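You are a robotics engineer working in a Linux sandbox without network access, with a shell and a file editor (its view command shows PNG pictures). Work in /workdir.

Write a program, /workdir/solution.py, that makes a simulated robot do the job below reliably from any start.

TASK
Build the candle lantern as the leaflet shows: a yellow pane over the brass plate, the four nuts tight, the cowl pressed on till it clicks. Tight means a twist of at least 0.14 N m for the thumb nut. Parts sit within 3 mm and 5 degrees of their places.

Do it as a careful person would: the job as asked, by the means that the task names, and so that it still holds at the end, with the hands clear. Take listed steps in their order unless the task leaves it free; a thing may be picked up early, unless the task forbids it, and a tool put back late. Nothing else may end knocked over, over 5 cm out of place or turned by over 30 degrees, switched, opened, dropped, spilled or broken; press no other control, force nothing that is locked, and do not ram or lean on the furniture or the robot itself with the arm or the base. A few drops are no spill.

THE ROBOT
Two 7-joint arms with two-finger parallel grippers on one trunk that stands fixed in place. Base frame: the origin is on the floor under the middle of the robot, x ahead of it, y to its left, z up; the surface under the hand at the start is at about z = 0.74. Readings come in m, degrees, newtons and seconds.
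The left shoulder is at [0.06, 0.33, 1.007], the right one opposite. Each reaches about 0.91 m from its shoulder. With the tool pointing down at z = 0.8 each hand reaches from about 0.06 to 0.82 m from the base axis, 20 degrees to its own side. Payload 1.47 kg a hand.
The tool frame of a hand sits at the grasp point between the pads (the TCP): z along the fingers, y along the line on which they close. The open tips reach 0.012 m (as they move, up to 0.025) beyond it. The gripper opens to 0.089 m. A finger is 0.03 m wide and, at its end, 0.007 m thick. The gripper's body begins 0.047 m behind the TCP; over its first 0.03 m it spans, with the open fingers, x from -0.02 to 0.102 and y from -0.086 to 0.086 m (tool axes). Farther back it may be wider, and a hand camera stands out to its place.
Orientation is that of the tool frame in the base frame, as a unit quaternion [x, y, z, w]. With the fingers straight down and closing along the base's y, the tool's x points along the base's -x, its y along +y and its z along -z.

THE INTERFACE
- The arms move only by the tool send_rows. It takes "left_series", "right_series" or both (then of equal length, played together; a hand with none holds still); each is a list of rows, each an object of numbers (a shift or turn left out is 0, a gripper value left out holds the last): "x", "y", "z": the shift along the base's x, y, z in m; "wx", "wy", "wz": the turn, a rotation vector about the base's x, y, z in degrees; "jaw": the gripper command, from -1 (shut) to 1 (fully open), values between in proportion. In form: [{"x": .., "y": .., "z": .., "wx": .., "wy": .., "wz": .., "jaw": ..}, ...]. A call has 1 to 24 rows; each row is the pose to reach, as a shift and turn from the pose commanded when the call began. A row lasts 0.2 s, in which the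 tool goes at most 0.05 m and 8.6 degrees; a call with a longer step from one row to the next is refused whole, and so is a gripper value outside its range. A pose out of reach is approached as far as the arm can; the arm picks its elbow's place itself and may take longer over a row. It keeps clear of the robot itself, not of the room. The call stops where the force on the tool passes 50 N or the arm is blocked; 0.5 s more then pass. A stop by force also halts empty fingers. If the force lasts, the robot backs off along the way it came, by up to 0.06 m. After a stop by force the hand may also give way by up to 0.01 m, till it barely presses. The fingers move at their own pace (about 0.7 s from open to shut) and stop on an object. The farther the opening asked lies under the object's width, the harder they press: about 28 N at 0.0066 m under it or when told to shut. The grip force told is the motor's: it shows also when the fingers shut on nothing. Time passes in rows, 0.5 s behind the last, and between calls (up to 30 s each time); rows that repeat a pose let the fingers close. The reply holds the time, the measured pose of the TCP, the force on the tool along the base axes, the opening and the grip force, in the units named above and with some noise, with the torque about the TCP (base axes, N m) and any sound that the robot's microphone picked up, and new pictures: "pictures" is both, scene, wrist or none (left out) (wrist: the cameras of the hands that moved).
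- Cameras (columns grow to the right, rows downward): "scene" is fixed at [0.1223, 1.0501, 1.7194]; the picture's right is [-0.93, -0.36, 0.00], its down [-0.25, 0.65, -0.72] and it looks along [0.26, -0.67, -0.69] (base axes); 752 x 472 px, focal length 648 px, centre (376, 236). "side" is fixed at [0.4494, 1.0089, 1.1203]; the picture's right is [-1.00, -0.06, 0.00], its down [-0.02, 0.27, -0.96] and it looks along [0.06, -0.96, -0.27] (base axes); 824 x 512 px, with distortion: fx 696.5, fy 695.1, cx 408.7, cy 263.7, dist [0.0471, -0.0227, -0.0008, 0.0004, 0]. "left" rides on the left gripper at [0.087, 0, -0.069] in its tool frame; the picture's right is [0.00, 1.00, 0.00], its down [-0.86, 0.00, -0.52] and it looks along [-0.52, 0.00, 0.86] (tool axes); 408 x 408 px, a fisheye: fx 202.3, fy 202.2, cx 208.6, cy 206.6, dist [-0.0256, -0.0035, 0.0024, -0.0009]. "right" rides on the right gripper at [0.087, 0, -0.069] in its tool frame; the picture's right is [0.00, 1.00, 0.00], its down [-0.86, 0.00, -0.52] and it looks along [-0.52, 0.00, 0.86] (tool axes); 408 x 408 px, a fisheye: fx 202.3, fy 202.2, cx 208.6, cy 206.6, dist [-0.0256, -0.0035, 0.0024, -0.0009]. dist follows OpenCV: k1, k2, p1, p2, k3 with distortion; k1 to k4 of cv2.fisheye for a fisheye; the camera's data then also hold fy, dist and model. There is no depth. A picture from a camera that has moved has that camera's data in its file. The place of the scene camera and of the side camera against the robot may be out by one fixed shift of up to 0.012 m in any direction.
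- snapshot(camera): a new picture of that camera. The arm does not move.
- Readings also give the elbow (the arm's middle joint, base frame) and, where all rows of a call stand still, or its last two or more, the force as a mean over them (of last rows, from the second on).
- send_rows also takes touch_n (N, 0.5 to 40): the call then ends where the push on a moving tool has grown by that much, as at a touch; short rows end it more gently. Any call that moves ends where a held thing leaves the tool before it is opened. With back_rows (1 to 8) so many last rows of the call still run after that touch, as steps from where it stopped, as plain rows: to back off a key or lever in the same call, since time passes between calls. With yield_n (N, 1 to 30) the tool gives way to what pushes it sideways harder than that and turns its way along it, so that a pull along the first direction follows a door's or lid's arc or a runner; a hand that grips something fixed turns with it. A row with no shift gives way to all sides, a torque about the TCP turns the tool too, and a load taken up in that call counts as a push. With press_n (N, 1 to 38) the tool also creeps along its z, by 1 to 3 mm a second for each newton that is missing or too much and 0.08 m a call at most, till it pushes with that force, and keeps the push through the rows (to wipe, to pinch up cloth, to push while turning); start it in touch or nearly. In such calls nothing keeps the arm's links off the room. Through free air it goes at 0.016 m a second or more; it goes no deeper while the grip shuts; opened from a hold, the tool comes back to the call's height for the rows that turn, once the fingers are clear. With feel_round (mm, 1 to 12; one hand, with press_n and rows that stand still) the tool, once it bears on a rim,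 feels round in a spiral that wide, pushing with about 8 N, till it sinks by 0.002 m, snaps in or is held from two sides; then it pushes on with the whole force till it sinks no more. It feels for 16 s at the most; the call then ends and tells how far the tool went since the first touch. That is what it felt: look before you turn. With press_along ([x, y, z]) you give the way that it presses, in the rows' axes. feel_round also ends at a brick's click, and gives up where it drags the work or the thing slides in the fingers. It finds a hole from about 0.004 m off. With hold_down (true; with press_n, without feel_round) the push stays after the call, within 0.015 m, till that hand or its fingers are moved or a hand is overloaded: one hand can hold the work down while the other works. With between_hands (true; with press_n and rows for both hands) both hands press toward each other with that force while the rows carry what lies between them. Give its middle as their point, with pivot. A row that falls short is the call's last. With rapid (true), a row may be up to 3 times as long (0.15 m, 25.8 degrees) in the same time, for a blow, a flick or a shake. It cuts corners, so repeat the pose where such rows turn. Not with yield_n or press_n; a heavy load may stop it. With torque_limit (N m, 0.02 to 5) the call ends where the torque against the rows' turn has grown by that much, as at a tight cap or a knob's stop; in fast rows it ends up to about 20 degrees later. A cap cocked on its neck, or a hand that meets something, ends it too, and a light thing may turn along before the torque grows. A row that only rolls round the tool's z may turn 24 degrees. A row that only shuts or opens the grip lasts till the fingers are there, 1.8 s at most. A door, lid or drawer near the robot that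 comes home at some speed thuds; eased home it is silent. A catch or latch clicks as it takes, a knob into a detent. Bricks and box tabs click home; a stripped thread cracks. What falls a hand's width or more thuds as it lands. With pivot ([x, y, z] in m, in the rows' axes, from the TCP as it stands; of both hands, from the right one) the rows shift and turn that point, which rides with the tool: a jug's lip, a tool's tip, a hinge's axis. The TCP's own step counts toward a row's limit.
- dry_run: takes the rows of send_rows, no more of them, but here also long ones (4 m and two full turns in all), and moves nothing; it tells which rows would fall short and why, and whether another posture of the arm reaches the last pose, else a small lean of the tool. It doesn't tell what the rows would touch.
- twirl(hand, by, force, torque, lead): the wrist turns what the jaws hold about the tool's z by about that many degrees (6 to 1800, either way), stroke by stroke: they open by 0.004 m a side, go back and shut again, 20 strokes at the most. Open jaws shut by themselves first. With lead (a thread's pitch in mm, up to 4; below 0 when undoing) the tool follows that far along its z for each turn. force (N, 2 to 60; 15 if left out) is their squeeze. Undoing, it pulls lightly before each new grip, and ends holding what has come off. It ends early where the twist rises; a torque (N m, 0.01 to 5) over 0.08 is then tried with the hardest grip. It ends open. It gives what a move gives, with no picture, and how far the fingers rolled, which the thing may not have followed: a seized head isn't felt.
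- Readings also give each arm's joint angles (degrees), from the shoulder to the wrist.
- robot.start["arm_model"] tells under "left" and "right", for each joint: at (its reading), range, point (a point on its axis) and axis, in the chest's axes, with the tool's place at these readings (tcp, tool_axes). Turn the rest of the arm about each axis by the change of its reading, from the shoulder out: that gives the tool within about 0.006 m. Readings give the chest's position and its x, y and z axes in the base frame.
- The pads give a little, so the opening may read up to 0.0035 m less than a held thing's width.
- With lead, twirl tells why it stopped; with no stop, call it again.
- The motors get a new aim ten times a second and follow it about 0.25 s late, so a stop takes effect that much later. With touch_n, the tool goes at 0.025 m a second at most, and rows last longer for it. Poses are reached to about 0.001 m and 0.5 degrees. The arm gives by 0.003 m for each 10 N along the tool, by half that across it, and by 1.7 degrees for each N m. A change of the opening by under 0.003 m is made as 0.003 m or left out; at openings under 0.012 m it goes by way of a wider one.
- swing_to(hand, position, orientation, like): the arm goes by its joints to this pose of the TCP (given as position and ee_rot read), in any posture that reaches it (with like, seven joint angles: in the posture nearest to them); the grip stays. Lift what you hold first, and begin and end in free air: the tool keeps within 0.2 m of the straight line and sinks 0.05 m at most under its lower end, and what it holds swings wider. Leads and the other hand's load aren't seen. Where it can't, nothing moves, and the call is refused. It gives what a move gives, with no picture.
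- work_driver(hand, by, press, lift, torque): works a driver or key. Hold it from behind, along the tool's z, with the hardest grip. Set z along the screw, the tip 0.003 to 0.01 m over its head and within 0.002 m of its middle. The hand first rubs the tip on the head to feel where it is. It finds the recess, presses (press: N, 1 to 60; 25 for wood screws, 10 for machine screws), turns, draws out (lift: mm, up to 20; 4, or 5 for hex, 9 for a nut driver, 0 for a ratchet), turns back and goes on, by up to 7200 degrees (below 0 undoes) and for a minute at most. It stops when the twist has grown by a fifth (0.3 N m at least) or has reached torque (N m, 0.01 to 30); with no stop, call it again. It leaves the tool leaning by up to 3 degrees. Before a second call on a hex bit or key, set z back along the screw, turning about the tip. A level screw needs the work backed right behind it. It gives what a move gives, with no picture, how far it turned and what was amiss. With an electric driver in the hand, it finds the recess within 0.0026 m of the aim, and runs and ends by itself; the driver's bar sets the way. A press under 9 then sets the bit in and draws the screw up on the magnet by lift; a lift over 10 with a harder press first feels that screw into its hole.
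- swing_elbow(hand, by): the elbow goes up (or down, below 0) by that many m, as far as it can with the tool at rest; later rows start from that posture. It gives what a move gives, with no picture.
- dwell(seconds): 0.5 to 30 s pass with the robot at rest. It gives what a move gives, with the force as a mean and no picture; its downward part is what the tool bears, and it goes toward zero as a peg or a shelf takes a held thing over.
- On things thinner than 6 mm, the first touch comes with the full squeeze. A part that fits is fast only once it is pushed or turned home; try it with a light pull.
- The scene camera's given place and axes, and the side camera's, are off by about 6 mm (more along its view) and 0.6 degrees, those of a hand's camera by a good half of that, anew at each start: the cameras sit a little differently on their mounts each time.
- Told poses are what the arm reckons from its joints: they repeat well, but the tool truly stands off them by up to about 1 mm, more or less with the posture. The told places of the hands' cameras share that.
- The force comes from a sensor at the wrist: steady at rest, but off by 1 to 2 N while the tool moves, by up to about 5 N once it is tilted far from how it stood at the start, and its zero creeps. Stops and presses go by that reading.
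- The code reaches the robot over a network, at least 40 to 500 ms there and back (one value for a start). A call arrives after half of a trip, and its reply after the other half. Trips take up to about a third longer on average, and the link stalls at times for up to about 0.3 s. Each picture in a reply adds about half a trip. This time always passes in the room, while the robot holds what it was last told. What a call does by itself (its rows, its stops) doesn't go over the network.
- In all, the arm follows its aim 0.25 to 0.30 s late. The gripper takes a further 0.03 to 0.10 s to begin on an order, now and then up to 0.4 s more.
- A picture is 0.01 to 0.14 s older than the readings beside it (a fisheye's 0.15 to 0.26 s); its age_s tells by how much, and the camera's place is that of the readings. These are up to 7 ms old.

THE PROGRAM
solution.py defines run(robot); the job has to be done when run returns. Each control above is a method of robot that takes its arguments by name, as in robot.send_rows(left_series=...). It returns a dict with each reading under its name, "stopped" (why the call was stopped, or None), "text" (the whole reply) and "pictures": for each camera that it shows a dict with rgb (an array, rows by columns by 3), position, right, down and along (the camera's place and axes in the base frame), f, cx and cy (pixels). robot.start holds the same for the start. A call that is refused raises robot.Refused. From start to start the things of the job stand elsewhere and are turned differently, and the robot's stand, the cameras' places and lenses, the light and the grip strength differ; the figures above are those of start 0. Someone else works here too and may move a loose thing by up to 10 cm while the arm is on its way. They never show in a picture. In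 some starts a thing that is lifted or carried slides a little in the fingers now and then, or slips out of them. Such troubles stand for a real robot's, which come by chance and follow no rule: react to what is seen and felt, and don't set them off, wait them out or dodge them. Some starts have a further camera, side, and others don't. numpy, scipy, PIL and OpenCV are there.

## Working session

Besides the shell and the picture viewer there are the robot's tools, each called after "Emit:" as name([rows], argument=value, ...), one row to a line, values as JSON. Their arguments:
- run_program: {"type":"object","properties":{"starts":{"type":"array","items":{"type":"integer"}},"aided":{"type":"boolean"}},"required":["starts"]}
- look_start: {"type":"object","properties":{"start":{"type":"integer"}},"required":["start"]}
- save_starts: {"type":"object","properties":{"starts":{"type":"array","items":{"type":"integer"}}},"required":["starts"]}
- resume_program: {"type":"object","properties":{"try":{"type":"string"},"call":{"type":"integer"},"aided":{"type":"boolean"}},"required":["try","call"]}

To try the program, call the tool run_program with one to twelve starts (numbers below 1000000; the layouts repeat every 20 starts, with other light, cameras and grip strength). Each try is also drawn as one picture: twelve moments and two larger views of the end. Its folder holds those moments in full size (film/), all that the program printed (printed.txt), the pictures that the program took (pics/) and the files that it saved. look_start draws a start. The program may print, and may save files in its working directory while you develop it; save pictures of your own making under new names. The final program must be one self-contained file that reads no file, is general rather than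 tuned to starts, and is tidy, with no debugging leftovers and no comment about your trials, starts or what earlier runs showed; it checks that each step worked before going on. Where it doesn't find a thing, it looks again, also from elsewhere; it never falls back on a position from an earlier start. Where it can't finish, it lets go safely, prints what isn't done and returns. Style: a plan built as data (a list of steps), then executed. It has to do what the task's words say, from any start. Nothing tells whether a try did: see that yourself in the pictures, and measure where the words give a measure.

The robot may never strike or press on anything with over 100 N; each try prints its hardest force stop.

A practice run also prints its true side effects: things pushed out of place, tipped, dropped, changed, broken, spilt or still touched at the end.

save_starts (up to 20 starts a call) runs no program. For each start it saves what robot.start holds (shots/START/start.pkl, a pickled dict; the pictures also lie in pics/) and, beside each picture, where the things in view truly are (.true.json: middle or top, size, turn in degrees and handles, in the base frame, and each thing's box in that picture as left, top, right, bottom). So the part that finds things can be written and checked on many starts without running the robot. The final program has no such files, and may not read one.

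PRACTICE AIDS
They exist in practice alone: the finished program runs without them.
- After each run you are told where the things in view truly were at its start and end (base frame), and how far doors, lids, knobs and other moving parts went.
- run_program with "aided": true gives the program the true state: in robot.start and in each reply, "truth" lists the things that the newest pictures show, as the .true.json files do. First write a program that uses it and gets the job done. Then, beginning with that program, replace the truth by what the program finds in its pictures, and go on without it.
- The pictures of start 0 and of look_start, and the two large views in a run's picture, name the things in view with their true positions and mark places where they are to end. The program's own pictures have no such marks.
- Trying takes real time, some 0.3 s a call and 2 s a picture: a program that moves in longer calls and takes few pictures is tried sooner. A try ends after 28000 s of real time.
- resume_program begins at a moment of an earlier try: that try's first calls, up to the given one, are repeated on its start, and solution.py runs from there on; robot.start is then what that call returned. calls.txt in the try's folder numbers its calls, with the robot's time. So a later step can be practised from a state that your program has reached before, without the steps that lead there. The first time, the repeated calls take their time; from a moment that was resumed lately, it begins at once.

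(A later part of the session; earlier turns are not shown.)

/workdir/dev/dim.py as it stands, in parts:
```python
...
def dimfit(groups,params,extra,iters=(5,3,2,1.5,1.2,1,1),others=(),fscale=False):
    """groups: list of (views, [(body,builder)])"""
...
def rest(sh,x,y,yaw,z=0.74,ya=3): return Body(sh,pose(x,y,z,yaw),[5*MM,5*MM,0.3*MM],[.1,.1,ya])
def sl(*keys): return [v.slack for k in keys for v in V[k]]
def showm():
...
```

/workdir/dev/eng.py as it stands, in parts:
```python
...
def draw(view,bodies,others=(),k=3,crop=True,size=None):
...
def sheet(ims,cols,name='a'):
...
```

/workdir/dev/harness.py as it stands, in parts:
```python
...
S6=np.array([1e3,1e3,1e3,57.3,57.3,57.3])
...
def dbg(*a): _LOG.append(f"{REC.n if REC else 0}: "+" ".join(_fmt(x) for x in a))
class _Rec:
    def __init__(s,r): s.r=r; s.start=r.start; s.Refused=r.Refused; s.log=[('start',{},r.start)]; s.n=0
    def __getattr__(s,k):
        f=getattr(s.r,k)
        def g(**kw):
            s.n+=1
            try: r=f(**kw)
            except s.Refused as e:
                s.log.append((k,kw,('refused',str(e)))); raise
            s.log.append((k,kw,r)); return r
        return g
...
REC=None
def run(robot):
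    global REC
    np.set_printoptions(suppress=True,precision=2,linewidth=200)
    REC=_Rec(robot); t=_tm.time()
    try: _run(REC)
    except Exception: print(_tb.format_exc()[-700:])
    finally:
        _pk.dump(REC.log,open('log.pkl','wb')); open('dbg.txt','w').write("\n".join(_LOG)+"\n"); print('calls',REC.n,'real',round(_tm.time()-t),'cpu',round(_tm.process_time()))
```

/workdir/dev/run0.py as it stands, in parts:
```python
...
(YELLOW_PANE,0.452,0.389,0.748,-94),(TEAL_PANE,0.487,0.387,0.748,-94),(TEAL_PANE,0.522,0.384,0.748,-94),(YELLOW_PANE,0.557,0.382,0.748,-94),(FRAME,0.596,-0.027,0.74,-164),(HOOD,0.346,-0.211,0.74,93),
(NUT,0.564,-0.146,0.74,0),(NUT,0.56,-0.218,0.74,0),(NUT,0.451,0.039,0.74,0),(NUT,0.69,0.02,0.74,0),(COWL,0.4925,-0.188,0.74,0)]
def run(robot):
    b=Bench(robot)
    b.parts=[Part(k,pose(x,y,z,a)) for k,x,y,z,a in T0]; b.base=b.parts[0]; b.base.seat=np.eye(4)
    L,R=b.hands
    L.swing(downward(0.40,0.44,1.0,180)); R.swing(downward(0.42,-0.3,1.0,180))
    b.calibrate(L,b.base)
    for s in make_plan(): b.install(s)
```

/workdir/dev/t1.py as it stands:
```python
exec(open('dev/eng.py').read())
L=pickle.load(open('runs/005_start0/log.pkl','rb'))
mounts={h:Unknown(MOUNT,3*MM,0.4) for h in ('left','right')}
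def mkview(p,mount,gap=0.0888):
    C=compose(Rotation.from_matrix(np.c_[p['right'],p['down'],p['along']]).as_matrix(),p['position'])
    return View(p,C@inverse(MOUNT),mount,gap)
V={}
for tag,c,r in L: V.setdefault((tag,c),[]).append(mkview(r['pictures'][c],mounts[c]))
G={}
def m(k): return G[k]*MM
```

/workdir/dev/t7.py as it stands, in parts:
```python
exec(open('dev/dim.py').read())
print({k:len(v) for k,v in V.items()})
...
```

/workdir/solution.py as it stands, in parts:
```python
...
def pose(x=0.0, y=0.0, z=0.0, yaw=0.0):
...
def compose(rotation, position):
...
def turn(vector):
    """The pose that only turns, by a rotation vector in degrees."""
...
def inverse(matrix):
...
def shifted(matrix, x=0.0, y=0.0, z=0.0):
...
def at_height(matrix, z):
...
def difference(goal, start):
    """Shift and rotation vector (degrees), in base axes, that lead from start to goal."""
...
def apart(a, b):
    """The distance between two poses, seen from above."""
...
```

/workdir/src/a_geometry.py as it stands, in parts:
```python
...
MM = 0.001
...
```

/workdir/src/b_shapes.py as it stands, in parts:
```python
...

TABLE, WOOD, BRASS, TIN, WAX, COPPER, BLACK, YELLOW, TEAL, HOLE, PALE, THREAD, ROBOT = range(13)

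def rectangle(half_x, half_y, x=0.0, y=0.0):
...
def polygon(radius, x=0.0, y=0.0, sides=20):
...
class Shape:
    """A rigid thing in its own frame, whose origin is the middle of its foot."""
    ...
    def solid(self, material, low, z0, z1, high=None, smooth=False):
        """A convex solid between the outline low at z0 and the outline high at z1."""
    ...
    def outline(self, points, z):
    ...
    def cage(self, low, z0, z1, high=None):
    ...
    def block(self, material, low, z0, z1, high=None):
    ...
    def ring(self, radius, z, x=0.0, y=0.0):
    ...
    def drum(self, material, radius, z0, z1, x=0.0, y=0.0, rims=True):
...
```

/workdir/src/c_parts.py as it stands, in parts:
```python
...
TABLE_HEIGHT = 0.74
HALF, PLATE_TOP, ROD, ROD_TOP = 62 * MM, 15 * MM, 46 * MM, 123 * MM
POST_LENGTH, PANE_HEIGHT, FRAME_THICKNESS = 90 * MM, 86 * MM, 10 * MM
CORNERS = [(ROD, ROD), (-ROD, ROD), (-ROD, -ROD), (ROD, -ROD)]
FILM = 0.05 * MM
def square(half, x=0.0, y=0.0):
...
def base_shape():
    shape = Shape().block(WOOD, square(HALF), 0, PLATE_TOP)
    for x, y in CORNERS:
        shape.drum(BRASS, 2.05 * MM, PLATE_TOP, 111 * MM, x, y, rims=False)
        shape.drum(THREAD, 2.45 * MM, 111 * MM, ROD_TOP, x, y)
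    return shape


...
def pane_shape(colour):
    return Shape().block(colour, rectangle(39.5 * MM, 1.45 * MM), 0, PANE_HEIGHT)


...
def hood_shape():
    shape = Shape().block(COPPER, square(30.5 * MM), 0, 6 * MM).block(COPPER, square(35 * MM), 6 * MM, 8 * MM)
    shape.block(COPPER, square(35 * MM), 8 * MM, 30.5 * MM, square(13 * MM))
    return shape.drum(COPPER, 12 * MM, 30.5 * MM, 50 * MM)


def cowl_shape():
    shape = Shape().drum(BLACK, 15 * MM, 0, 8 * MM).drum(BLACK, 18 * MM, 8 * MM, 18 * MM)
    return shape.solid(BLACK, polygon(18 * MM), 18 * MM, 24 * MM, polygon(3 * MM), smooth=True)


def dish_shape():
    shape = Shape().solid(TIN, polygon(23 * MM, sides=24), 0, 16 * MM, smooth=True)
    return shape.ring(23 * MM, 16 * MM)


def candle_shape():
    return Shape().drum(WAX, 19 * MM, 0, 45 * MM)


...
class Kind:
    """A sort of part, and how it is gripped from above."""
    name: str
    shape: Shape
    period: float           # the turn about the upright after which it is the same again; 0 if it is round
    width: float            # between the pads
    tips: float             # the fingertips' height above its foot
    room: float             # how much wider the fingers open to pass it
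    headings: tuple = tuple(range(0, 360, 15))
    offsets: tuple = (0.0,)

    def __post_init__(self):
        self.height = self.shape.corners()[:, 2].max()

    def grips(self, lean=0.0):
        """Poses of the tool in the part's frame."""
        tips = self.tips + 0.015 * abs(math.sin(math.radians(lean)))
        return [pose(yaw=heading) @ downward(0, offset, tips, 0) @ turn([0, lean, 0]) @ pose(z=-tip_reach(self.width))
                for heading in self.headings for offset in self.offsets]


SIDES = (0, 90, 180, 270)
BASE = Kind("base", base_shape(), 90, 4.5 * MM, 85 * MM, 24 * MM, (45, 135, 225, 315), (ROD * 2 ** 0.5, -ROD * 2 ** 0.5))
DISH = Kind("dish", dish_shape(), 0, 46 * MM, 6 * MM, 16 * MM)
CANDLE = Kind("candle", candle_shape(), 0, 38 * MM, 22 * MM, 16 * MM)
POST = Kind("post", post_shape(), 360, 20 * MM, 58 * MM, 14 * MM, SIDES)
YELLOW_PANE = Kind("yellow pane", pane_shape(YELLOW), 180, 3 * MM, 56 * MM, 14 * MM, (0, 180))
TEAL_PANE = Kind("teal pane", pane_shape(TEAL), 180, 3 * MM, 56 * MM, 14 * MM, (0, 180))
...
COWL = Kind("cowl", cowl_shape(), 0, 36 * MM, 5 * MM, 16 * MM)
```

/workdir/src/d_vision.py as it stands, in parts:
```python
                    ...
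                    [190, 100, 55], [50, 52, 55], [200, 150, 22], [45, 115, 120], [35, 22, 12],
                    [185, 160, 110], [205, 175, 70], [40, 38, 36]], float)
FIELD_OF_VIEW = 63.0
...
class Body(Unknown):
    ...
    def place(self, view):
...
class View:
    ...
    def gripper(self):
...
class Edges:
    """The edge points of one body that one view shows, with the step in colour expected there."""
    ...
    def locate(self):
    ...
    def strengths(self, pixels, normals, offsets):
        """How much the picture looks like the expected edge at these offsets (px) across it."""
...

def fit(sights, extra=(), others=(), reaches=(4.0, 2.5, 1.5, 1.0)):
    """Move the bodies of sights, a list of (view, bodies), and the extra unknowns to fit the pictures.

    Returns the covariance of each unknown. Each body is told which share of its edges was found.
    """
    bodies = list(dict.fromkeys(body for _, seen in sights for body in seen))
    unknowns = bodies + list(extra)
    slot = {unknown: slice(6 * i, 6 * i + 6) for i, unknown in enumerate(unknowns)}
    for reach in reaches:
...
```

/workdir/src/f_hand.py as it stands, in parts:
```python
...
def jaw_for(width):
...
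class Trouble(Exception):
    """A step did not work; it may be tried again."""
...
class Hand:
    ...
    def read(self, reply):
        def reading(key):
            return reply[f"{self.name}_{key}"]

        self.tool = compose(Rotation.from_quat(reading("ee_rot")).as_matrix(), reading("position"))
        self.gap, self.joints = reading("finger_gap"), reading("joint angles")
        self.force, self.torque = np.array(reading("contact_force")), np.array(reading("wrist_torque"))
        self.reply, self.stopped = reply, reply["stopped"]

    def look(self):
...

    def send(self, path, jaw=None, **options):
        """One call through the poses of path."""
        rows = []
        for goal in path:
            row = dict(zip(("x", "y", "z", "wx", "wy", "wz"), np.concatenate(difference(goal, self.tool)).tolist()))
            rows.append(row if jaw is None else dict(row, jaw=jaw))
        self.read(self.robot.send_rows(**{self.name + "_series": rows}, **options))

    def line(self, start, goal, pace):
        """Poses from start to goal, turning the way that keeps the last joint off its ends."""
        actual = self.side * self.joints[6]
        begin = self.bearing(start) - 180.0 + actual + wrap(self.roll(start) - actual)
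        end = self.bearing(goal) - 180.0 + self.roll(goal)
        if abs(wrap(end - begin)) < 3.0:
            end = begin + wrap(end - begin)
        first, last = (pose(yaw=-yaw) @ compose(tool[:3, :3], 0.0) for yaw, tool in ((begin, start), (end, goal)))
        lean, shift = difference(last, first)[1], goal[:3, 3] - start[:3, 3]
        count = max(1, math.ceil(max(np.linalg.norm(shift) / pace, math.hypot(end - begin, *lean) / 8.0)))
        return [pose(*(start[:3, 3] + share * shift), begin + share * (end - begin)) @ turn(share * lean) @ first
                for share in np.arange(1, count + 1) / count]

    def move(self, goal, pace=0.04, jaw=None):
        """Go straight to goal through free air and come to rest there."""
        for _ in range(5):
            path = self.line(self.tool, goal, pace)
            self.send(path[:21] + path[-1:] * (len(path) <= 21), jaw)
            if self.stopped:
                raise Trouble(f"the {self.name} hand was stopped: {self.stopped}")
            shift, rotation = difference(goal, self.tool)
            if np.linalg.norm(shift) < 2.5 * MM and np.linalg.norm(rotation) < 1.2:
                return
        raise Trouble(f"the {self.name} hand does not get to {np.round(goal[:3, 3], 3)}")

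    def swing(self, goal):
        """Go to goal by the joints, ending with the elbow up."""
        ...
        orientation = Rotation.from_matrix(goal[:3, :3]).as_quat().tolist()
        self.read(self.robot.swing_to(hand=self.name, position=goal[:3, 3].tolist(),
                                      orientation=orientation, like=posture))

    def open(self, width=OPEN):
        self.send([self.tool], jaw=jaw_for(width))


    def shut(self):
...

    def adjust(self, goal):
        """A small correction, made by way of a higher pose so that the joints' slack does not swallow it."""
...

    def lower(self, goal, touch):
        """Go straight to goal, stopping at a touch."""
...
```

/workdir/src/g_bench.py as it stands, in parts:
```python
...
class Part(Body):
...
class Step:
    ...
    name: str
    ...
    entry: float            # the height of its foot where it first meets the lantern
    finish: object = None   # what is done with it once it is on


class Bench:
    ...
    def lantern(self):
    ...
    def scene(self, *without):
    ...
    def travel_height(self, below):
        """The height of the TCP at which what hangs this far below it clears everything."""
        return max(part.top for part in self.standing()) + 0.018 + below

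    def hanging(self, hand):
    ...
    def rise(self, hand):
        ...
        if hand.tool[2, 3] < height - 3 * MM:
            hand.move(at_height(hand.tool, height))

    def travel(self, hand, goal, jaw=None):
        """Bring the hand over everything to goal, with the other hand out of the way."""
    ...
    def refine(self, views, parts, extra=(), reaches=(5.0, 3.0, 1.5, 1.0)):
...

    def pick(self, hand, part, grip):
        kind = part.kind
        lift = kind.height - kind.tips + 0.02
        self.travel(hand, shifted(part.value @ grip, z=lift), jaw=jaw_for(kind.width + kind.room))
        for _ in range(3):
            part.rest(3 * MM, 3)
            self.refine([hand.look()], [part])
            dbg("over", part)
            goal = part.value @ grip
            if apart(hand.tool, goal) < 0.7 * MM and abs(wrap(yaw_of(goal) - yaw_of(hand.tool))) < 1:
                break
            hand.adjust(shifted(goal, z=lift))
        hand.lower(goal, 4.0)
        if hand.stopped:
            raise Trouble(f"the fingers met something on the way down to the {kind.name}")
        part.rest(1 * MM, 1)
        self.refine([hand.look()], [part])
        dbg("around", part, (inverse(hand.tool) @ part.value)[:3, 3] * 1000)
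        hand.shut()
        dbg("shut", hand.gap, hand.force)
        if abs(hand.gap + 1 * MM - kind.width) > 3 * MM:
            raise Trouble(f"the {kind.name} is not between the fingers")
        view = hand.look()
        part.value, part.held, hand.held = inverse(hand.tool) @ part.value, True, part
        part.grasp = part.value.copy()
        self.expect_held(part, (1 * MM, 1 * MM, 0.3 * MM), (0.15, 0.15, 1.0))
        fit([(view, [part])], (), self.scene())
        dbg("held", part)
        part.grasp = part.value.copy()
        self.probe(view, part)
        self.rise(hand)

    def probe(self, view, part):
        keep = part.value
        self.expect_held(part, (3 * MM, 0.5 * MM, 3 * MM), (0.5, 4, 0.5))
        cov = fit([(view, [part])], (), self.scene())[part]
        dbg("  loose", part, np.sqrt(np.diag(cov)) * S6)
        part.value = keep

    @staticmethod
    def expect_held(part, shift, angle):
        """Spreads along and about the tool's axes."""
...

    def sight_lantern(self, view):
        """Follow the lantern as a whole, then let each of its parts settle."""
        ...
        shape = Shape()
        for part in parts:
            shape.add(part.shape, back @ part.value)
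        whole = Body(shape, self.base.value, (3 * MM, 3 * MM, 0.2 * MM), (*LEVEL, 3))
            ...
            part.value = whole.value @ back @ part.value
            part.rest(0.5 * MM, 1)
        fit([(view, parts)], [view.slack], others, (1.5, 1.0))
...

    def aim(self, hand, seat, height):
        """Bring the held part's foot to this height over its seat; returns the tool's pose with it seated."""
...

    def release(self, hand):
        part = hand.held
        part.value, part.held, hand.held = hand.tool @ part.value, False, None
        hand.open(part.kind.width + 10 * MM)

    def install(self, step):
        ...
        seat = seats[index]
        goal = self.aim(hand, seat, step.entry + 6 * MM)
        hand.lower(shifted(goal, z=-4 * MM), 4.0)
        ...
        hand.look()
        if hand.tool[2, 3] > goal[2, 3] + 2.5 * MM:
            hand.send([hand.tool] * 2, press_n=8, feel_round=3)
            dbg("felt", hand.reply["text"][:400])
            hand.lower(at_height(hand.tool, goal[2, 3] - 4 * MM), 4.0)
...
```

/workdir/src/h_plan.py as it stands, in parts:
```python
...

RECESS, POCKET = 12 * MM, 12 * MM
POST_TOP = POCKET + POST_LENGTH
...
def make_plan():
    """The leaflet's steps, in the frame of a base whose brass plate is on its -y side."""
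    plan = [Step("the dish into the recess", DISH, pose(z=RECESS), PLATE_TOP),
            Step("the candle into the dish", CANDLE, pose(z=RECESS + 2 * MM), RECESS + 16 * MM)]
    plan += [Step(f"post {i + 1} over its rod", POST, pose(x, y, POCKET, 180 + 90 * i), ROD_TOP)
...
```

View /workdir/dev/a.png

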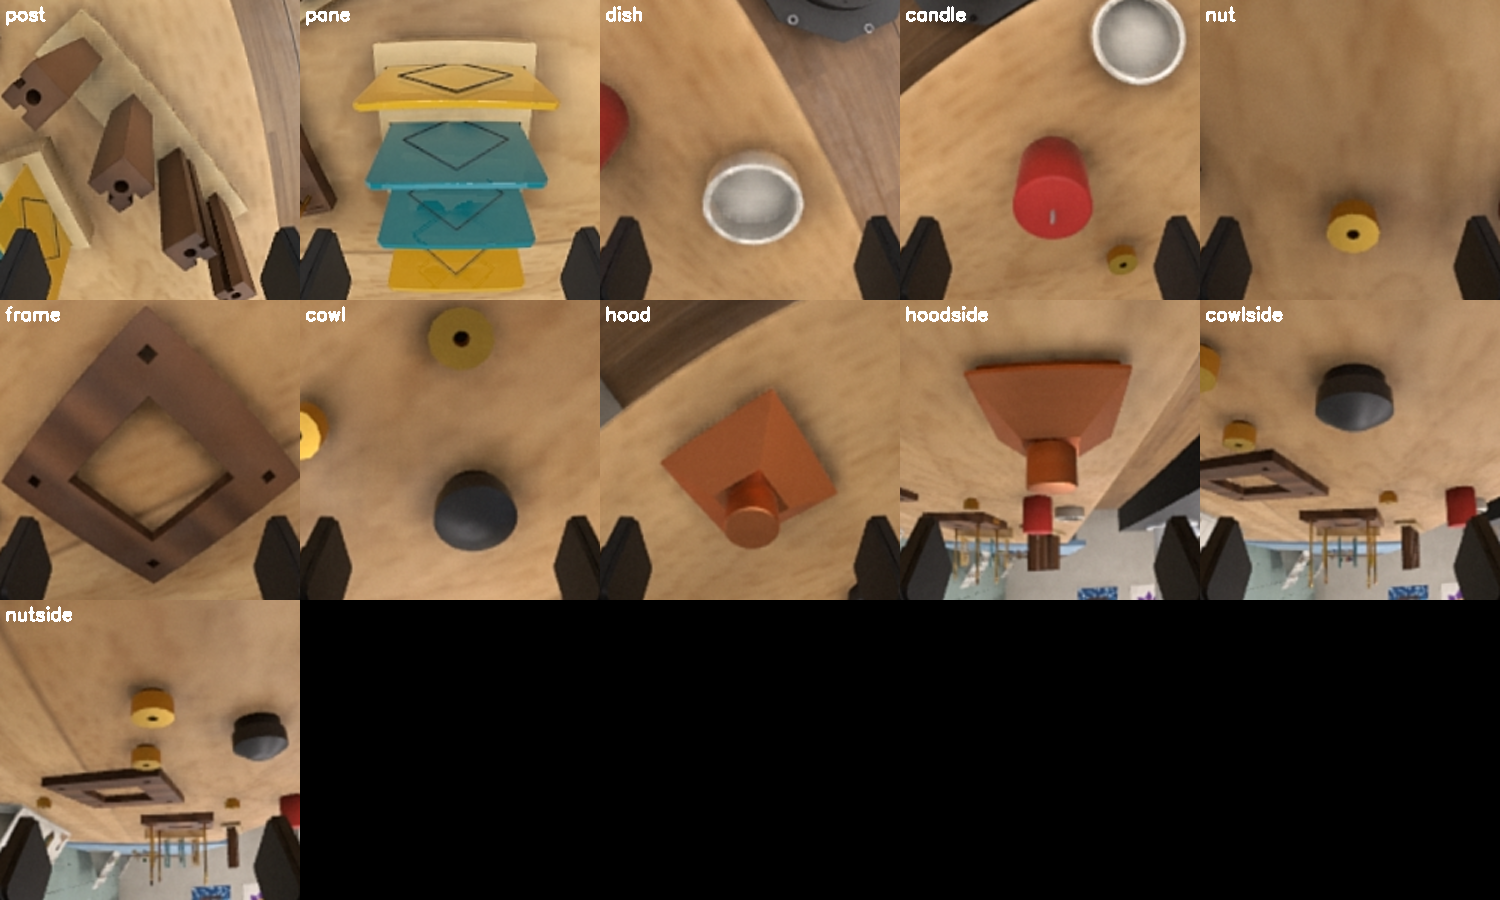

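```bash
cd /workdir && cat > dev/t8.py <<'E'
exec(open('dev/dim.py').read())
import re
src=open('src/c_parts.py').read().replace("PLATE_TOP, ROD, ROD_TOP = 62 * MM, 15 * MM","PLATE_TOP, ROD, ROD_TOP = 62 * MM, 16 * MM"); exec(src)
G.update(bt=16,bh=62,b0=0.01,tz=111,rt=123,tr=2.45)
def bs():
    s=Shape().block(WOOD,square(m('bh')),0,m('bt'))
    for x,y in CORNERS: s.drum(BRASS,2.05*MM,m('bt'),m('tz'),x,y,rims=False).drum(THREAD,m('tr'),m('tz'),m('rt'),x,y)
    return s
base=rest(bs(),0.506,0.211,-80)
for h in mounts: fit([(v,[base]) for v in V['base',h]],[mounts[h]]+sl(('base',h)),reaches=(8,5,3,2))
dimfit([(V['base','left']+V['base','right'],[(base,bs)])],['bt','bh','tz','rt','tr'],list(mounts.values())+sl(('base','left'),('base','right')))
showm()
ims=[]
def go(key,f,params,x,y,yaw=0,z=0.74,extra=[],ya=3,**g):
    G.update(g); b=rest(f(),x,y,yaw,z,ya); vs=V[key]+sum((V[k] for k in extra),[])
    dimfit([(vs,[(b,f)])],params,[v.slack for v in vs]); ims.append(draw(vs[-1 if extra else 0],[b],k=8,size=370)); return b
go(('frame','right'),lambda: (lambda o,w,t: (lambda s: [s.solid(HOLE,square(m('fh'),x*m('fr')/ROD,y*m('fr')/ROD),0,t+FILM).outline(square(m('fh'),x*m('fr')/ROD,y*m('fr')/ROD),t) for x,y in CORNERS][-1])(Shape().solid(WOOD,rectangle((o-w)/2,o,(o+w)/2,0),0,t).solid(WOOD,rectangle((o-w)/2,o,-(o+w)/2,0),0,t).solid(WOOD,rectangle(w,(o-w)/2,0,(o+w)/2),0,t).solid(WOOD,rectangle(w,(o-w)/2,0,-(o+w)/2),0,t).cage(square(o),0,t).cage(square(w),0,t)))(m('fo'),m('fw'),m('ft')),['fo','fw','ft','fh','fr'],0.596,-0.027,-164,fo=62,fw=32,ft=10,fh=3.35,fr=46)
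go(('candle','right'),lambda: Shape().drum(WAX,m('wr'),m('w0'),m('wh')),['wr','w0','wh'],0.363,0.032,ya=.01,wr=19,w0=1,wh=44)
go(('dish','right'),lambda: Shape().solid(TIN,polygon(m('d0'),sides=32),0,m('dh'),polygon(m('dr'),sides=32),smooth=True).ring(m('dr'),m('dh')).ring(m('d0'),0).solid(PALE,polygon(m('di'),sides=32),m('dh')-FILM,m('dh')+FILM).ring(m('di'),m('dh')),['dr','d0','dh','di'],0.318,0.106,ya=.01,dr=23,d0=22,dh=15.5,di=20)
go(('nut','right'),lambda: Shape().drum(BRASS,m('nc'),0,m('ns')).drum(BRASS,m('nr'),m('ns'),m('nh')).solid(HOLE,polygon(m('nb')),0,m('nh')+FILM).ring(m('nb'),m('nh')),['nr','ns','nh','nb'],0.451,0.039,ya=.01,nc=7,nr=11,ns=4,nh=14,nb=2.5)
go(('cowl','right'),lambda: Shape().drum(BLACK,m('cs'),0,m('c0')).drum(BLACK,m('cr'),m('c0'),m('ch')).solid(BLACK,polygon(m('cr')),m('ch'),24*MM,polygon(3*MM),smooth=True),['cs','c0','cr','ch'],0.4925,-0.188,ya=.01,extra=[('cowlside','right')],cs=15,c0=8,cr=18,ch=18)
go(('hood','right'),lambda: Shape().block(COPPER,square(m('hs')),0,m('h0')).block(COPPER,square(m('hh')),m('h0'),m('h1')).block(COPPER,square(m('hh')),m('h1'),m('h2'),square(m('hn'))).drum(COPPER,m('hr'),m('h2'),m('ht')),['h0','h1','hh','h2','hn','hr','ht'],0.346,-0.211,93,extra=[('hoodside','right')],hs=30,h0=5,h1=8,hh=35,h2=30.5,hn=13,hr=12,ht=50)
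# racks
G.update(rx=44,ry=66,rz=26,pw=39.5,pt=1.45,pz=86,qx=100,qy=18,qz=10)
panes=[(rest(None,x,y,-94,0.748),(lambda c=c: Shape().block(c,rectangle(m('pw'),m('pt')),0,m('pz')))) for x,y,c in [(0.452,0.389,YELLOW),(0.487,0.387,TEAL),(0.522,0.384,TEAL),(0.557,0.382,YELLOW)]]
rack=(rest(None,0.5045,0.3855,-94),lambda: Shape().block(PALE,rectangle(m('rx'),m('ry')),0,m('rz')))
dimfit([(V['pane','left'],panes+[rack])],['rx','ry','rz','pw','pt','pz'],sl(('pane','left')),iters=(4,3,2,1.5,1))
ims.append(draw(V['pane','left'][1],[b for b,_ in panes+[rack]],k=5,size=370))
posts=[(rest(None,x,y,a,0.75),post_shape) for x,y,a in [(0.336,0.442,-72),(0.352,0.395,108),(0.367,0.347,18),(0.383,0.3,-72)]]
rack=(rest(None,0.3595,0.371,-72),lambda: Shape().block(PALE,rectangle(m('qx'),m('qy')),0,m('qz')))
dimfit([(V['post','left'],posts+[rack])],['qx','qy','qz'],sl(('post','left')),iters=(4,3,2,1.5,1))
ims.append(draw(V['post','left'][1],[b for b,_ in posts+[rack]],k=5,size=370))
sheet(ims,4)
E
python dev/t8.py
```

```text
{'bt': (15.46, 0.4), 'bh': (61.94, 0.06), 'tz': (110.76, 0.38), 'rt': (121.4, 0.38), 'tr': (2.44, 0.02)} med res 0.158 [202.3 202.2]
    [506.54 210.2  739.95] -79.66 0.04Traceback (most recent call last):
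  File "/workdir/dev/t8.py", line 12, in <module>
    showm()
    ~~~~~^^
  File "<string>", line 44, in showm
NameError: name 'NOM' is not defined
```

View /workdir/dev/a.png

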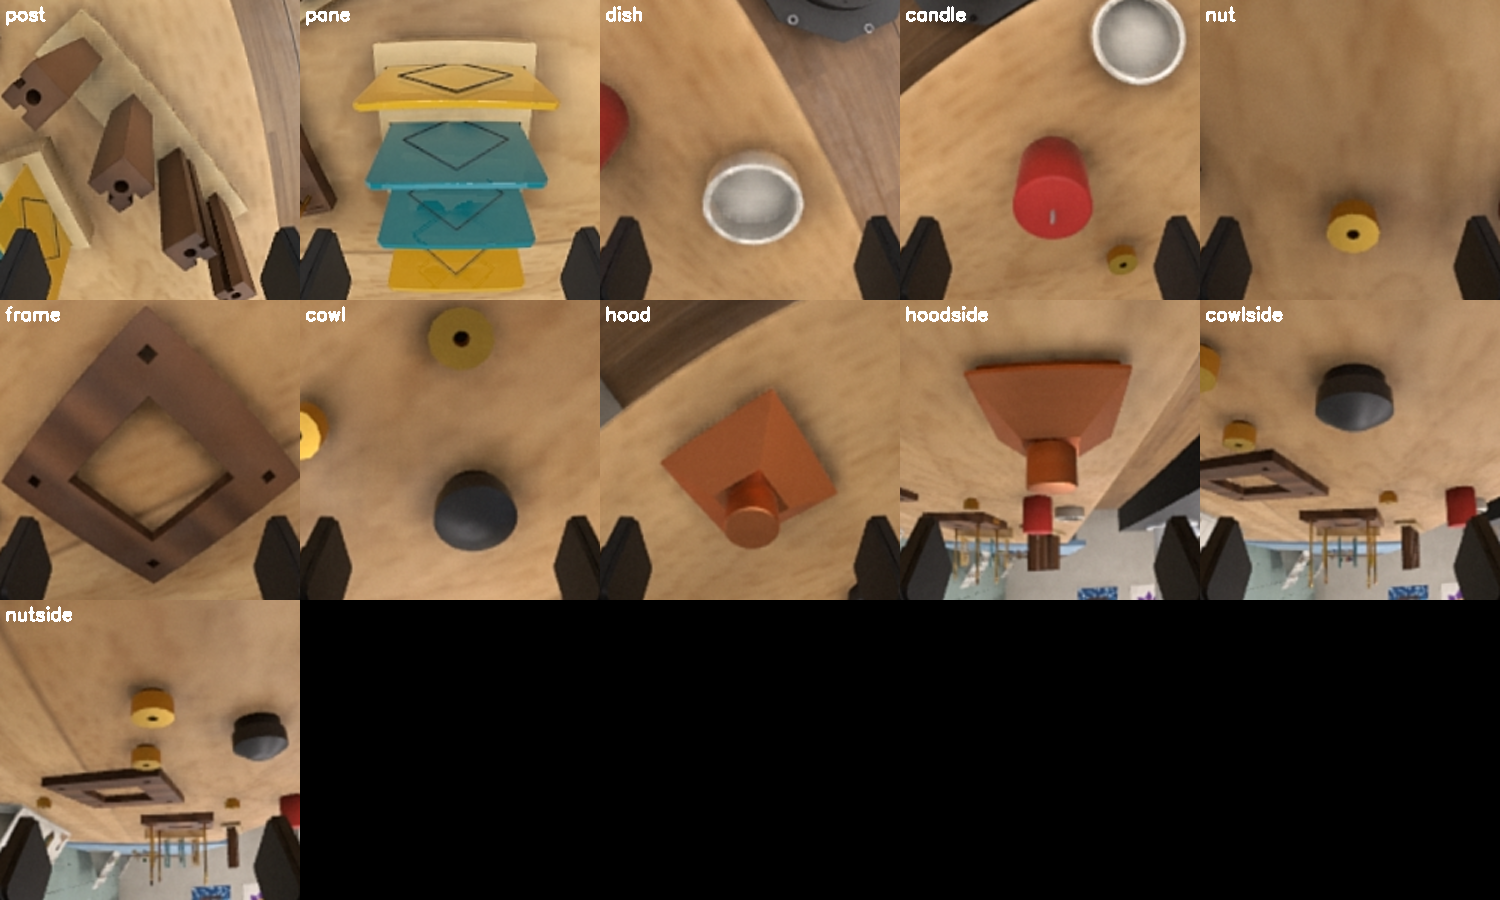

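```bash
cd /workdir && sed -i 's/NOM/MOUNT/' dev/dim.py && python dev/t8.py
```

```text
{'bt': (15.46, 0.4), 'bh': (61.94, 0.06), 'tz': (110.76, 0.38), 'rt': (121.4, 0.38), 'tr': (2.44, 0.02)} med res 0.158 [202.3 202.2]
    [506.54 210.2  739.95] -79.66 0.04
left [-1.53 -0.53  2.3 ] [-0.46 -0.06  0.15]
right [-0.22  4.51 -4.65] [-0.14  0.06  0.35]
{'fo': (62.29, 0.11), 'fw': (32.16, 0.06), 'ft': (9.21, 0.1), 'fh': (3.35, 0.03), 'fr': (46.26, 0.09)} med res 0.108 [202.3 202.2]
    [594.92 -28.09 740.33] -163.95 0.05
{'wr': (18.51, 0.07), 'w0': (2.71, 0.6), 'wh': (44.42, 0.48)} med res 0.126 [202.3 202.2]
    [362.76  31.1  740.05] 0.0 0.01
{'dr': (23.09, 0.08), 'd0': (22.55, 0.17), 'dh': (16.31, 0.43), 'di': (19.9, 0.07)} med res 0.212 [202.3 202.2]
    [317.53 105.25 740.17] -0.0 0.04
{'nr': (10.9, 0.1), 'ns': (4.19, 0.64), 'nh': (14.12, 0.48), 'nb': (2.54, 0.09)} med res 0.15 [202.3 202.2]
    [450.19  37.68 740.01] -0.0 0.0
{'cs': (15.01, 0.12), 'c0': (8.09, 0.28), 'cr': (17.69, 0.05), 'ch': (17.54, 0.21)} med res 0.129 [202.3 202.2]
    [ 492.57 -188.11  740.39] 0.0 0.01
{'h0': (4.47, 0.18), 'h1': (7.79, 0.19), 'hh': (35.17, 0.07), 'h2': (29.26, 0.2), 'hn': (13.11, 0.07), 'hr': (11.8, 0.05), 'ht': (48.22, 0.21)} med res 0.115 [202.3 202.2]
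    [ 345.05 -211.98  740.64] 92.92 0.04
{'rx': (44.41, 0.16), 'ry': (68.29, 0.34), 'rz': (18.53, 0.67), 'pw': (39.06, 0.09), 'pt': (1.38, 0.01), 'pz': (85.1, 0.31)} med res 0.239 [202.3 202.2]
    [453.19 389.33 747.95] -93.8 0.04
    [487.85 386.98 748.29] -93.8 0.09
    [522.78 384.67 748.19] -93.83 0.04
    [557.47 382.39 747.55] -93.81 0.07
    [504.2  385.75 739.86] -93.56 0.02
{'qx': (102.71, 0.4), 'qy': (18.59, 0.18), 'qz': (7.12, 0.97)} med res 0.135 [202.3 202.2]
    [336.74 443.01 749.51] -71.31 0.15
    [352.66 395.35 749.43] 108.4 0.12
    [368.63 347.53 749.33] 18.31 0.15
    [384.59 299.89 749.3 ] -71.38 0.19
    [359.2  371.25 739.95] -71.74 0.0
```

View /workdir/dev/a.png

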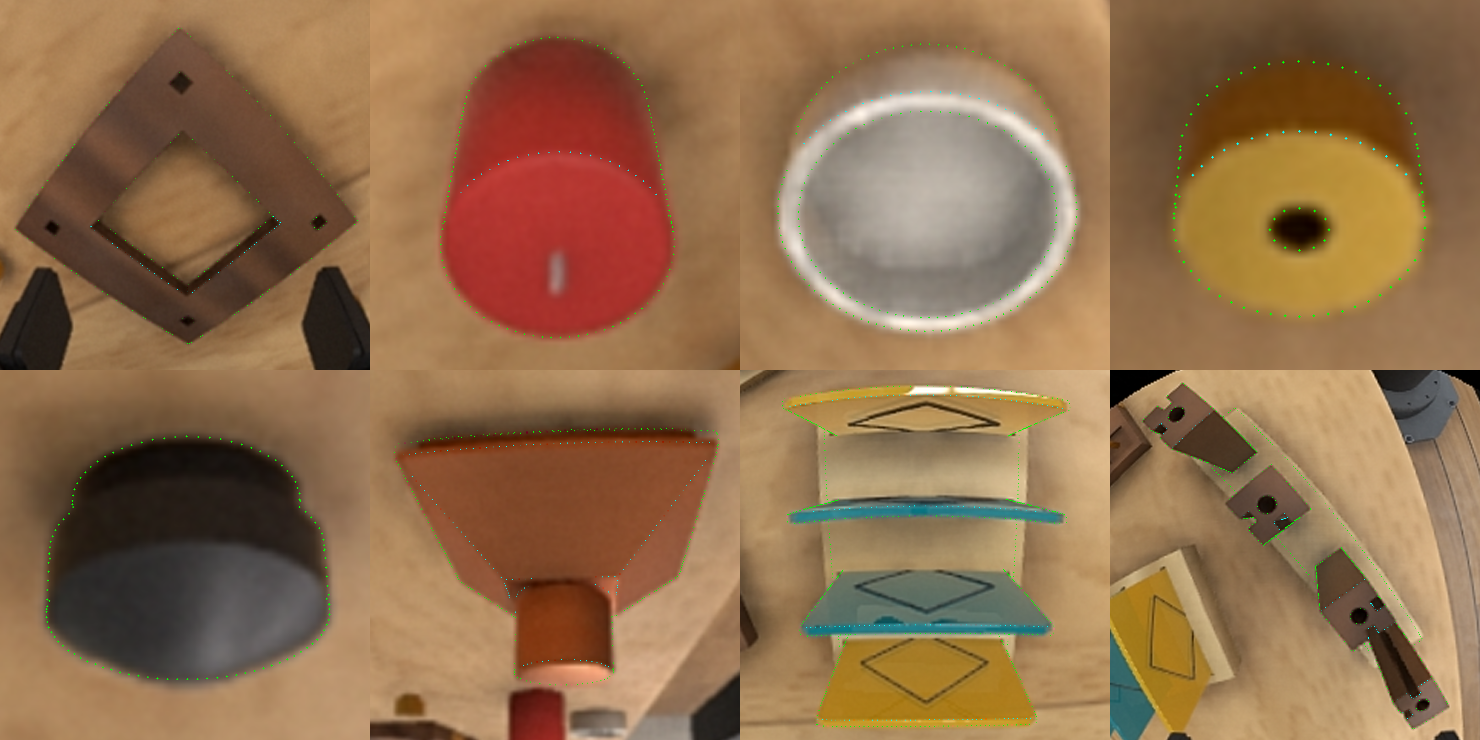

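```bash
cd /workdir && python - <<'E'
s=open('src/c_parts.py').read()
s=s.replace("62 * MM, 15 * MM, 46 * MM, 123 * MM","62 * MM, 16 * MM, 46 * MM, 123 * MM")
s=s.replace("shape.drum(THREAD, 2.45 * MM, 111 * MM, ROD_TOP, x, y)","shape.drum(THREAD, 2.45 * MM, 111 * MM, ROD_TOP - MM, x, y)")
s=s.replace("rectangle(39.5 * MM, 1.45 * MM)","rectangle(39.3 * MM, 1.4 * MM)")
s=s.replace('''square(30.5 * MM), 0, 6 * MM).block(COPPER, square(35 * MM), 6 * MM, 8 * MM)
    shape.block(COPPER, square(35 * MM), 8 * MM, 30.5 * MM, square(13 * MM))
    return shape.drum(COPPER, 12 * MM, 30.5 * MM, 50 * MM)''','''square(30.5 * MM), 0, 5 * MM).block(COPPER, square(35 * MM), 5 * MM, 8.3 * MM)
    shape.block(COPPER, square(35 * MM), 8.3 * MM, 30 * MM, square(13 * MM))
    return shape.drum(COPPER, 11.8 * MM, 30 * MM, 49.3 * MM)''')
s=s.replace('''Shape().drum(BLACK, 15 * MM, 0, 8 * MM).drum(BLACK, 18 * MM, 8 * MM, 18 * MM)
    return shape.solid(BLACK, polygon(18 * MM)''','''Shape().drum(BLACK, 15 * MM, 0, 8.3 * MM).drum(BLACK, 17.7 * MM, 8.3 * MM, 18 * MM)
    return shape.solid(BLACK, polygon(17.7 * MM)''')
s=s.replace('''    shape = Shape().solid(TIN, polygon(23 * MM, sides=24), 0, 16 * MM, smooth=True)
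    return shape.ring(23 * MM, 16 * MM)''','''    shape = Shape().drum(TIN, 23 * MM, 0.7 * MM, 16 * MM)
    return shape.solid(GREY, polygon(20 * MM, sides=32), 3 * MM, 16 * MM + FILM).ring(20 * MM, 16 * MM)''')
s=s.replace("drum(WAX, 19 * MM, 0, 45 * MM)","drum(WAX, 18.6 * MM, 2.4 * MM, 44.5 * MM)")
s+='''POST_RACK = Kind("post rack", Shape().block(PALE, rectangle(102 * MM, 18.5 * MM), 0, 10 * MM), 180)
PANE_RACK = Kind("pane rack", Shape().block(PALE, rectangle(44.5 * MM, 68 * MM), 0, 20 * MM), 180)
'''
s=s.replace('''    width: float            # between the pads
    tips: float             # the fingertips' height above its foot
    room: float             # how much wider the fingers open to pass it
''','''    width: float = 0.0      # between the pads
    tips: float = 0.0       # the fingertips' height above its foot
    room: float = 16 * MM   # how much wider the fingers open to pass it
''')
s=s.replace("20 * MM, 58 * MM, 14 * MM, SIDES","20 * MM, 52 * MM, 14 * MM, SIDES").replace("3 * MM, 56 * MM","3 * MM, 50 * MM").replace("38 * MM, 22 * MM","38 * MM, 17 * MM")
open('src/c_parts.py','w').write(s)
s=open('src/b_shapes.py').read()
s=s.replace("PALE, THREAD, ROBOT = range(13)","PALE, THREAD, GREY, ROBOT = range(14)")
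open('src/b_shapes.py','w').write(s)
s=open('src/d_vision.py').read()
s=s.replace("[205, 175, 70], [40, 38, 36]]","[205, 175, 70], [150, 146, 140], [40, 38, 36]]")
s=s.replace('''def fit(sights''','''def likeness(view, body, others):
    """How clearly the picture shows the body's edges just where they would be, from 0 to 1."""
    edges = Edges(view, body, [(body.shape, body.place(view)), view.gripper(), *others])
    if not len(edges.points):
        return 0.0
    _, pixels, normals = edges.locate()
    strength = edges.strengths(pixels, normals, np.array([-0.7, 0.0, 0.7])).max(1)
    return float(np.clip((strength - 3.0) / 20.0, 0.0, 1.0).mean())


def fit(sights''')
open('src/d_vision.py','w').write(s)
s=open('src/f_hand.py').read()
a=s.index("    def send(self"); b=s.index("    def line(self")
s=s[:a]+'''    def send(self, path, jaw=None, **options):
        """One call through the poses of path. Rows count from the commanded pose, so that is kept track of."""
        rows = []
        for goal in path:
            row = dict(zip(("x", "y", "z", "wx", "wy", "wz"), np.concatenate(difference(goal, self.aim)).tolist()))
            rows.append(row if jaw is None else dict(row, jaw=jaw))
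        self.read(self.robot.send_rows(**{self.name + "_series": rows}, **options))
        goal = at_height(path[-1], self.tool[2, 3]) if self.stopped and "touch_n" in options else path[-1]
        shift, rotation = difference(self.tool, goal)
        if "press_n" not in options and np.linalg.norm(shift) < 2 * MM and np.linalg.norm(rotation) < 1.0:
            self.aim = compose(turn(0.15 * rotation)[:3, :3] @ goal[:3, :3], goal[:3, 3] + 0.15 * shift)

'''+s[b:]
s=s.replace('''        self.gap, self.joints = reading''','''        self.aim = self.tool
        self.gap, self.joints = reading''')
s=s.replace("self.line(self.tool, goal","self.line(self.aim, goal").replace("self.send([self.tool]","self.send([self.aim]")
s=s.replace('''orientation=orientation, like=posture))
''','''orientation=orientation, like=posture))
        if not self.stopped:
            self.aim = goal
''')
a=s.index("    def adjust(self"); b=s.index("    def lower(self")
s=s[:a]+s[b:]
open('src/f_hand.py','w').write(s)
s=open('src/g_bench.py').read()
a=s.index("    def pick(self"); b=s.index("    @staticmethod\n    def expect_held")
s=s[:a]+'''    def pick(self, hand, part, grip):
        kind = part.kind
        lift = kind.height - kind.tips + 0.02
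        opening = jaw_for(kind.width + kind.room)
        if kind in (YELLOW_PANE, TEAL_PANE):
            self.travel(hand, shifted(part.value @ grip @ pose(0, 0.05), z=lift), jaw=opening)
            part.rest(3 * MM, 3)
            self.refine([hand.look()], [part])
            dbg("aside", part)
        for _ in range(3):
            self.travel(hand, shifted(part.value @ grip, z=lift), jaw=opening)
            part.rest(3 * MM if kind.width > 3 * MM else 0.5 * MM, 3)
            self.refine([hand.look()], [part])
            dbg("over", part)
            if apart(hand.tool, part.value @ grip) < 5 * MM:
                break
        goal = part.value @ grip
        hand.move(shifted(goal, z=lift - 0.012))
        hand.lower(goal, 4.0)
        if hand.stopped:
            raise Trouble(f"the fingers met something on the way down to the {kind.name}")
        hand.shut()
        dbg("shut", hand.gap, hand.force)
        if abs(hand.gap + 1 * MM - kind.width) > 3 * MM:
            raise Trouble(f"the {kind.name} is not between the fingers")
        part.value, part.held, hand.held = inverse(hand.tool) @ part.value, True, part
        dbg("grasp", part)
        self.sight_held(hand.look(), part)
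        self.rise(hand)

    def sight_held(self, view, part):
        """Find the part between the fingers, where it may have slid down."""
        others, before = self.scene(), part.value
        down = -view.tool[2, :3]
        slides = np.arange(-4, 36, 1.5) * MM
        scores = []
        for slide in slides:
            part.value = shifted(before, *(slide * down))
            scores.append(likeness(view, part, others))
        slide = slides[np.argmax(scores - 0.02 * (np.abs(slides) > 1.5 * MM))]
        part.value = shifted(before, *(slide * down))
        self.expect_held(part, (3 * MM, 0.5 * MM, 3 * MM), (0.5, 4, 0.5))
        cov = fit([(view, [part])], (), others, (3.0, 2.0, 1.5, 1.0))[part]
        dbg("  loose", round(slide * 1000), part, np.sqrt(np.diag(cov)) * S6, (np.array(scores) * 99).astype(int))
        if abs(part.value[2, 3] - before[2, 3]) < 2 * MM:
            part.value = before
            self.expect_held(part, (0.7 * MM, 0.5 * MM, 0.5 * MM), (0.2, 0.2, 0.5))
        else:
            part.value = shifted(before, *((part.value[2, 3] - before[2, 3]) * down))
            self.expect_held(part, (1 * MM, 0.5 * MM, 2 * MM), (0.2, 1.0, 0.5))
        fit([(view, [part])], (), others, (2.0, 1.5, 1.0))
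        dbg("held", part)

'''+s[b:]
a=s.index("    def aim(self"); b=s.index("    def release(self")
s=s[:a]+'''    def aim(self, hand, seat, height, host):
        """Bring the held part's foot to this height over its seat; returns the tool's pose with it seated."""
        part = hand.held

        def seated():
            return host.value @ inverse(host.seat) @ seat @ inverse(part.value)

        self.travel(hand, at_height(seated(), self.travel_height(self.hanging(hand))))
        for _ in range(2):
            view = hand.look()
            self.sight_held(view, part)
            self.sight_lantern(view)
            goal = seated() @ inverse(view.slack.value)
            dbg("error", *(d * k for d, k in zip(difference(goal, hand.aim), (1000, 1))))
            hand.move(shifted(goal, z=height - seat[2, 3]))
        return goal

'''+s[b:]
s=s.replace("goal = self.aim(hand, seat, step.entry + 6 * MM)","host = next(part for part in self.lantern() if part.kind is step.host)\n        goal = self.aim(hand, seat, step.entry + 6 * MM, host)")
s=s.replace("    finish: object","    host: Kind = BASE       # the part that takes it\n    finish: object")
s=s.replace("+ 0.018 + below","+ 0.025 + below")
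s=s.replace('''        if hand.tool[2, 3] > goal[2, 3] + 2.5 * MM:
            hand.send([hand.tool] * 2, press_n=8, feel_round=3)
            dbg("felt", hand.reply["text"][:400])''','''        if hand.tool[2, 3] > goal[2, 3] + 2.0 * MM:
            hand.send([hand.aim] * 2, press_n=8, feel_round=2)
            dbg("felt", say(hand.reply))''')
s=s.replace("hand.move(at_height(hand.tool, height))","hand.move(at_height(hand.aim, height))")
s=s.replace("part.rest(0.5 * MM, 1)","part.rest(0.5 * MM, 0.4)")
s=s.replace('''        for part in parts:
            part.value = whole.value @ back @ part.value''','''        for part in parts:
            part.value = whole.value @ back @ part.value''')
s=s.replace("hand.tool @ part.value, False, None","hand.tool @ part.value, False, None")
open('src/g_bench.py','w').write(s)
s=open('src/h_plan.py').read()
s=s.replace("RECESS, POCKET = 12 * MM, 12 * MM","RECESS, POCKET = 13 * MM, 13 * MM").replace("pose(z=RECESS + 2 * MM), RECESS + 16 * MM)","pose(z=RECESS + 3 * MM), RECESS + 16 * MM, DISH)")
open('src/h_plan.py','w').write(s)
s=open('dev/harness.py').read()
s=s.replace("class _Rec:",'''def say(r): return [l for l in r['text'].split('\\n') if not l.startswith(('left_','right_','chest','t:')) and 'joints allow' not in l]
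_STATES={}
def keep(b,i):
    _STATES[i]=dict(call=REC.n,parts=[(p.kind.name,p.value,p.seat) for p in b.parts],hands=[(h.mount.value,h.aim,h.calibrated) for h in b.hands],arm=REC.start['arm_model'] if 'arm_model' in REC.start else None)
    dbg('KEEP',i)
def restore(b,st):
    K={k.name:k for k in globals().values() if isinstance(k,Kind)}
    b.parts=[]
    for n,v,seat in st['parts']: p=Part(K[n],v); p.seat=seat; b.parts.append(p)
    b.base=next(p for p in b.parts if p.kind is BASE)
    for h,(m,aim,c) in zip(b.hands,st['hands']): h.mount.value=m; h.aim=aim; h.calibrated=c
class _Rec:''').replace("_pk.dump(REC.log,open('log.pkl','wb'));","_pk.dump(REC.log,open('log.pkl','wb')); _pk.dump(_STATES,open('states.pkl','wb'));")
open('dev/harness.py','w').write(s)
s=open('dev/run0.py').read()
s=s.replace("(COWL,0.4925,-0.188,0.74,0)]","(COWL,0.4925,-0.188,0.74,0),(POST_RACK,0.3592,0.3712,0.74,-71.7),(PANE_RACK,0.5042,0.3857,0.74,-93.6)]")
s=s.replace("    for s in make_plan(): b.install(s)","    for i,s in enumerate(make_plan()): keep(b,i); b.install(s)\n    keep(b,i+1)")
open('dev/run0.py','w').write(s)
E
cat src/*.py dev/run0.py dev/harness.py > solution.py && python -c "
exec(open('solution.py').read())"
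```

```text
(no output)
```

Emit:
run_program(starts=[0])

```text
start 0: the program ran to its end; ended at 417 s after 241 calls; force stops 0; side effects: none; picture: runs/008_start0/film.png
truly, at the start (base frame, m): lantern base middle [0.506, 0.211, 0.802], turned -80.0 degrees; candle dish middle [0.318, 0.106, 0.748], turned 151.0 degrees; stub candle middle [0.363, 0.032, 0.762], turned 137.0 degrees; grooved post middle [0.336, 0.442, 0.795], turned -72.0 degrees; yellow pane middle [0.452, 0.389, 0.791], turned -94.0 degrees; grooved post middle [0.352, 0.395, 0.795], turned 108.0 degrees; teal pane middle [0.487, 0.387, 0.791], turned -94.0 degrees; grooved post middle [0.367, 0.347, 0.795], turned 18.0 degrees; yellow pane middle [0.557, 0.382, 0.791], turned -94.0 degrees; grooved post middle [0.383, 0.3, 0.795], turned -72.0 degrees; teal pane middle [0.522, 0.384, 0.791], turned -94.0 degrees; top frame middle [0.596, -0.027, 0.745], turned -164.0 degrees; copper hood middle [0.346, -0.211, 0.765], turned 93.0 degrees; thumb nut middle [0.564, -0.146, 0.747], turned 83.0 degrees; thumb nut middle [0.56, -0.218, 0.747], turned -64.0 degrees; thumb nut middle [0.451, 0.039, 0.747], turned -175.0 degrees
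truly, at the end (base frame, m): lantern base middle [0.503, 0.213, 0.802], turned -80.0 degrees; candle dish middle [0.504, 0.212, 0.761], turned -169.0 degrees; stub candle middle [0.504, 0.212, 0.779], turned -164.0 degrees; grooved post middle [0.466, 0.159, 0.798], turned 10.0 degrees; yellow pane middle [0.549, 0.221, 0.799], turned 100.0 degrees; grooved post middle [0.449, 0.25, 0.798], turned -81.0 degrees; teal pane middle [0.486, 0.203, 0.799], turned 129.0 degrees; grooved post middle [0.54, 0.266, 0.798], turned -167.0 degrees; yellow pane middle [0.457, 0.205, 0.799], turned 100.0 degrees; grooved post middle [0.557, 0.176, 0.798], turned 100.0 degrees; teal pane middle [0.51, 0.167, 0.799], turned -169.0 degrees; top frame middle [0.503, 0.213, 0.848], turned -170.0 degrees; copper hood middle [0.346, -0.211, 0.765], turned 93.0 degrees; thumb nut middle [0.564, -0.146, 0.747], turned 83.0 degrees; thumb nut middle [0.56, -0.218, 0.747], turned -64.0 degrees; thumb nut middle [0.451, 0.039, 0.747], turned -175.0 degrees
calls 241 real 276 cpu 16
```

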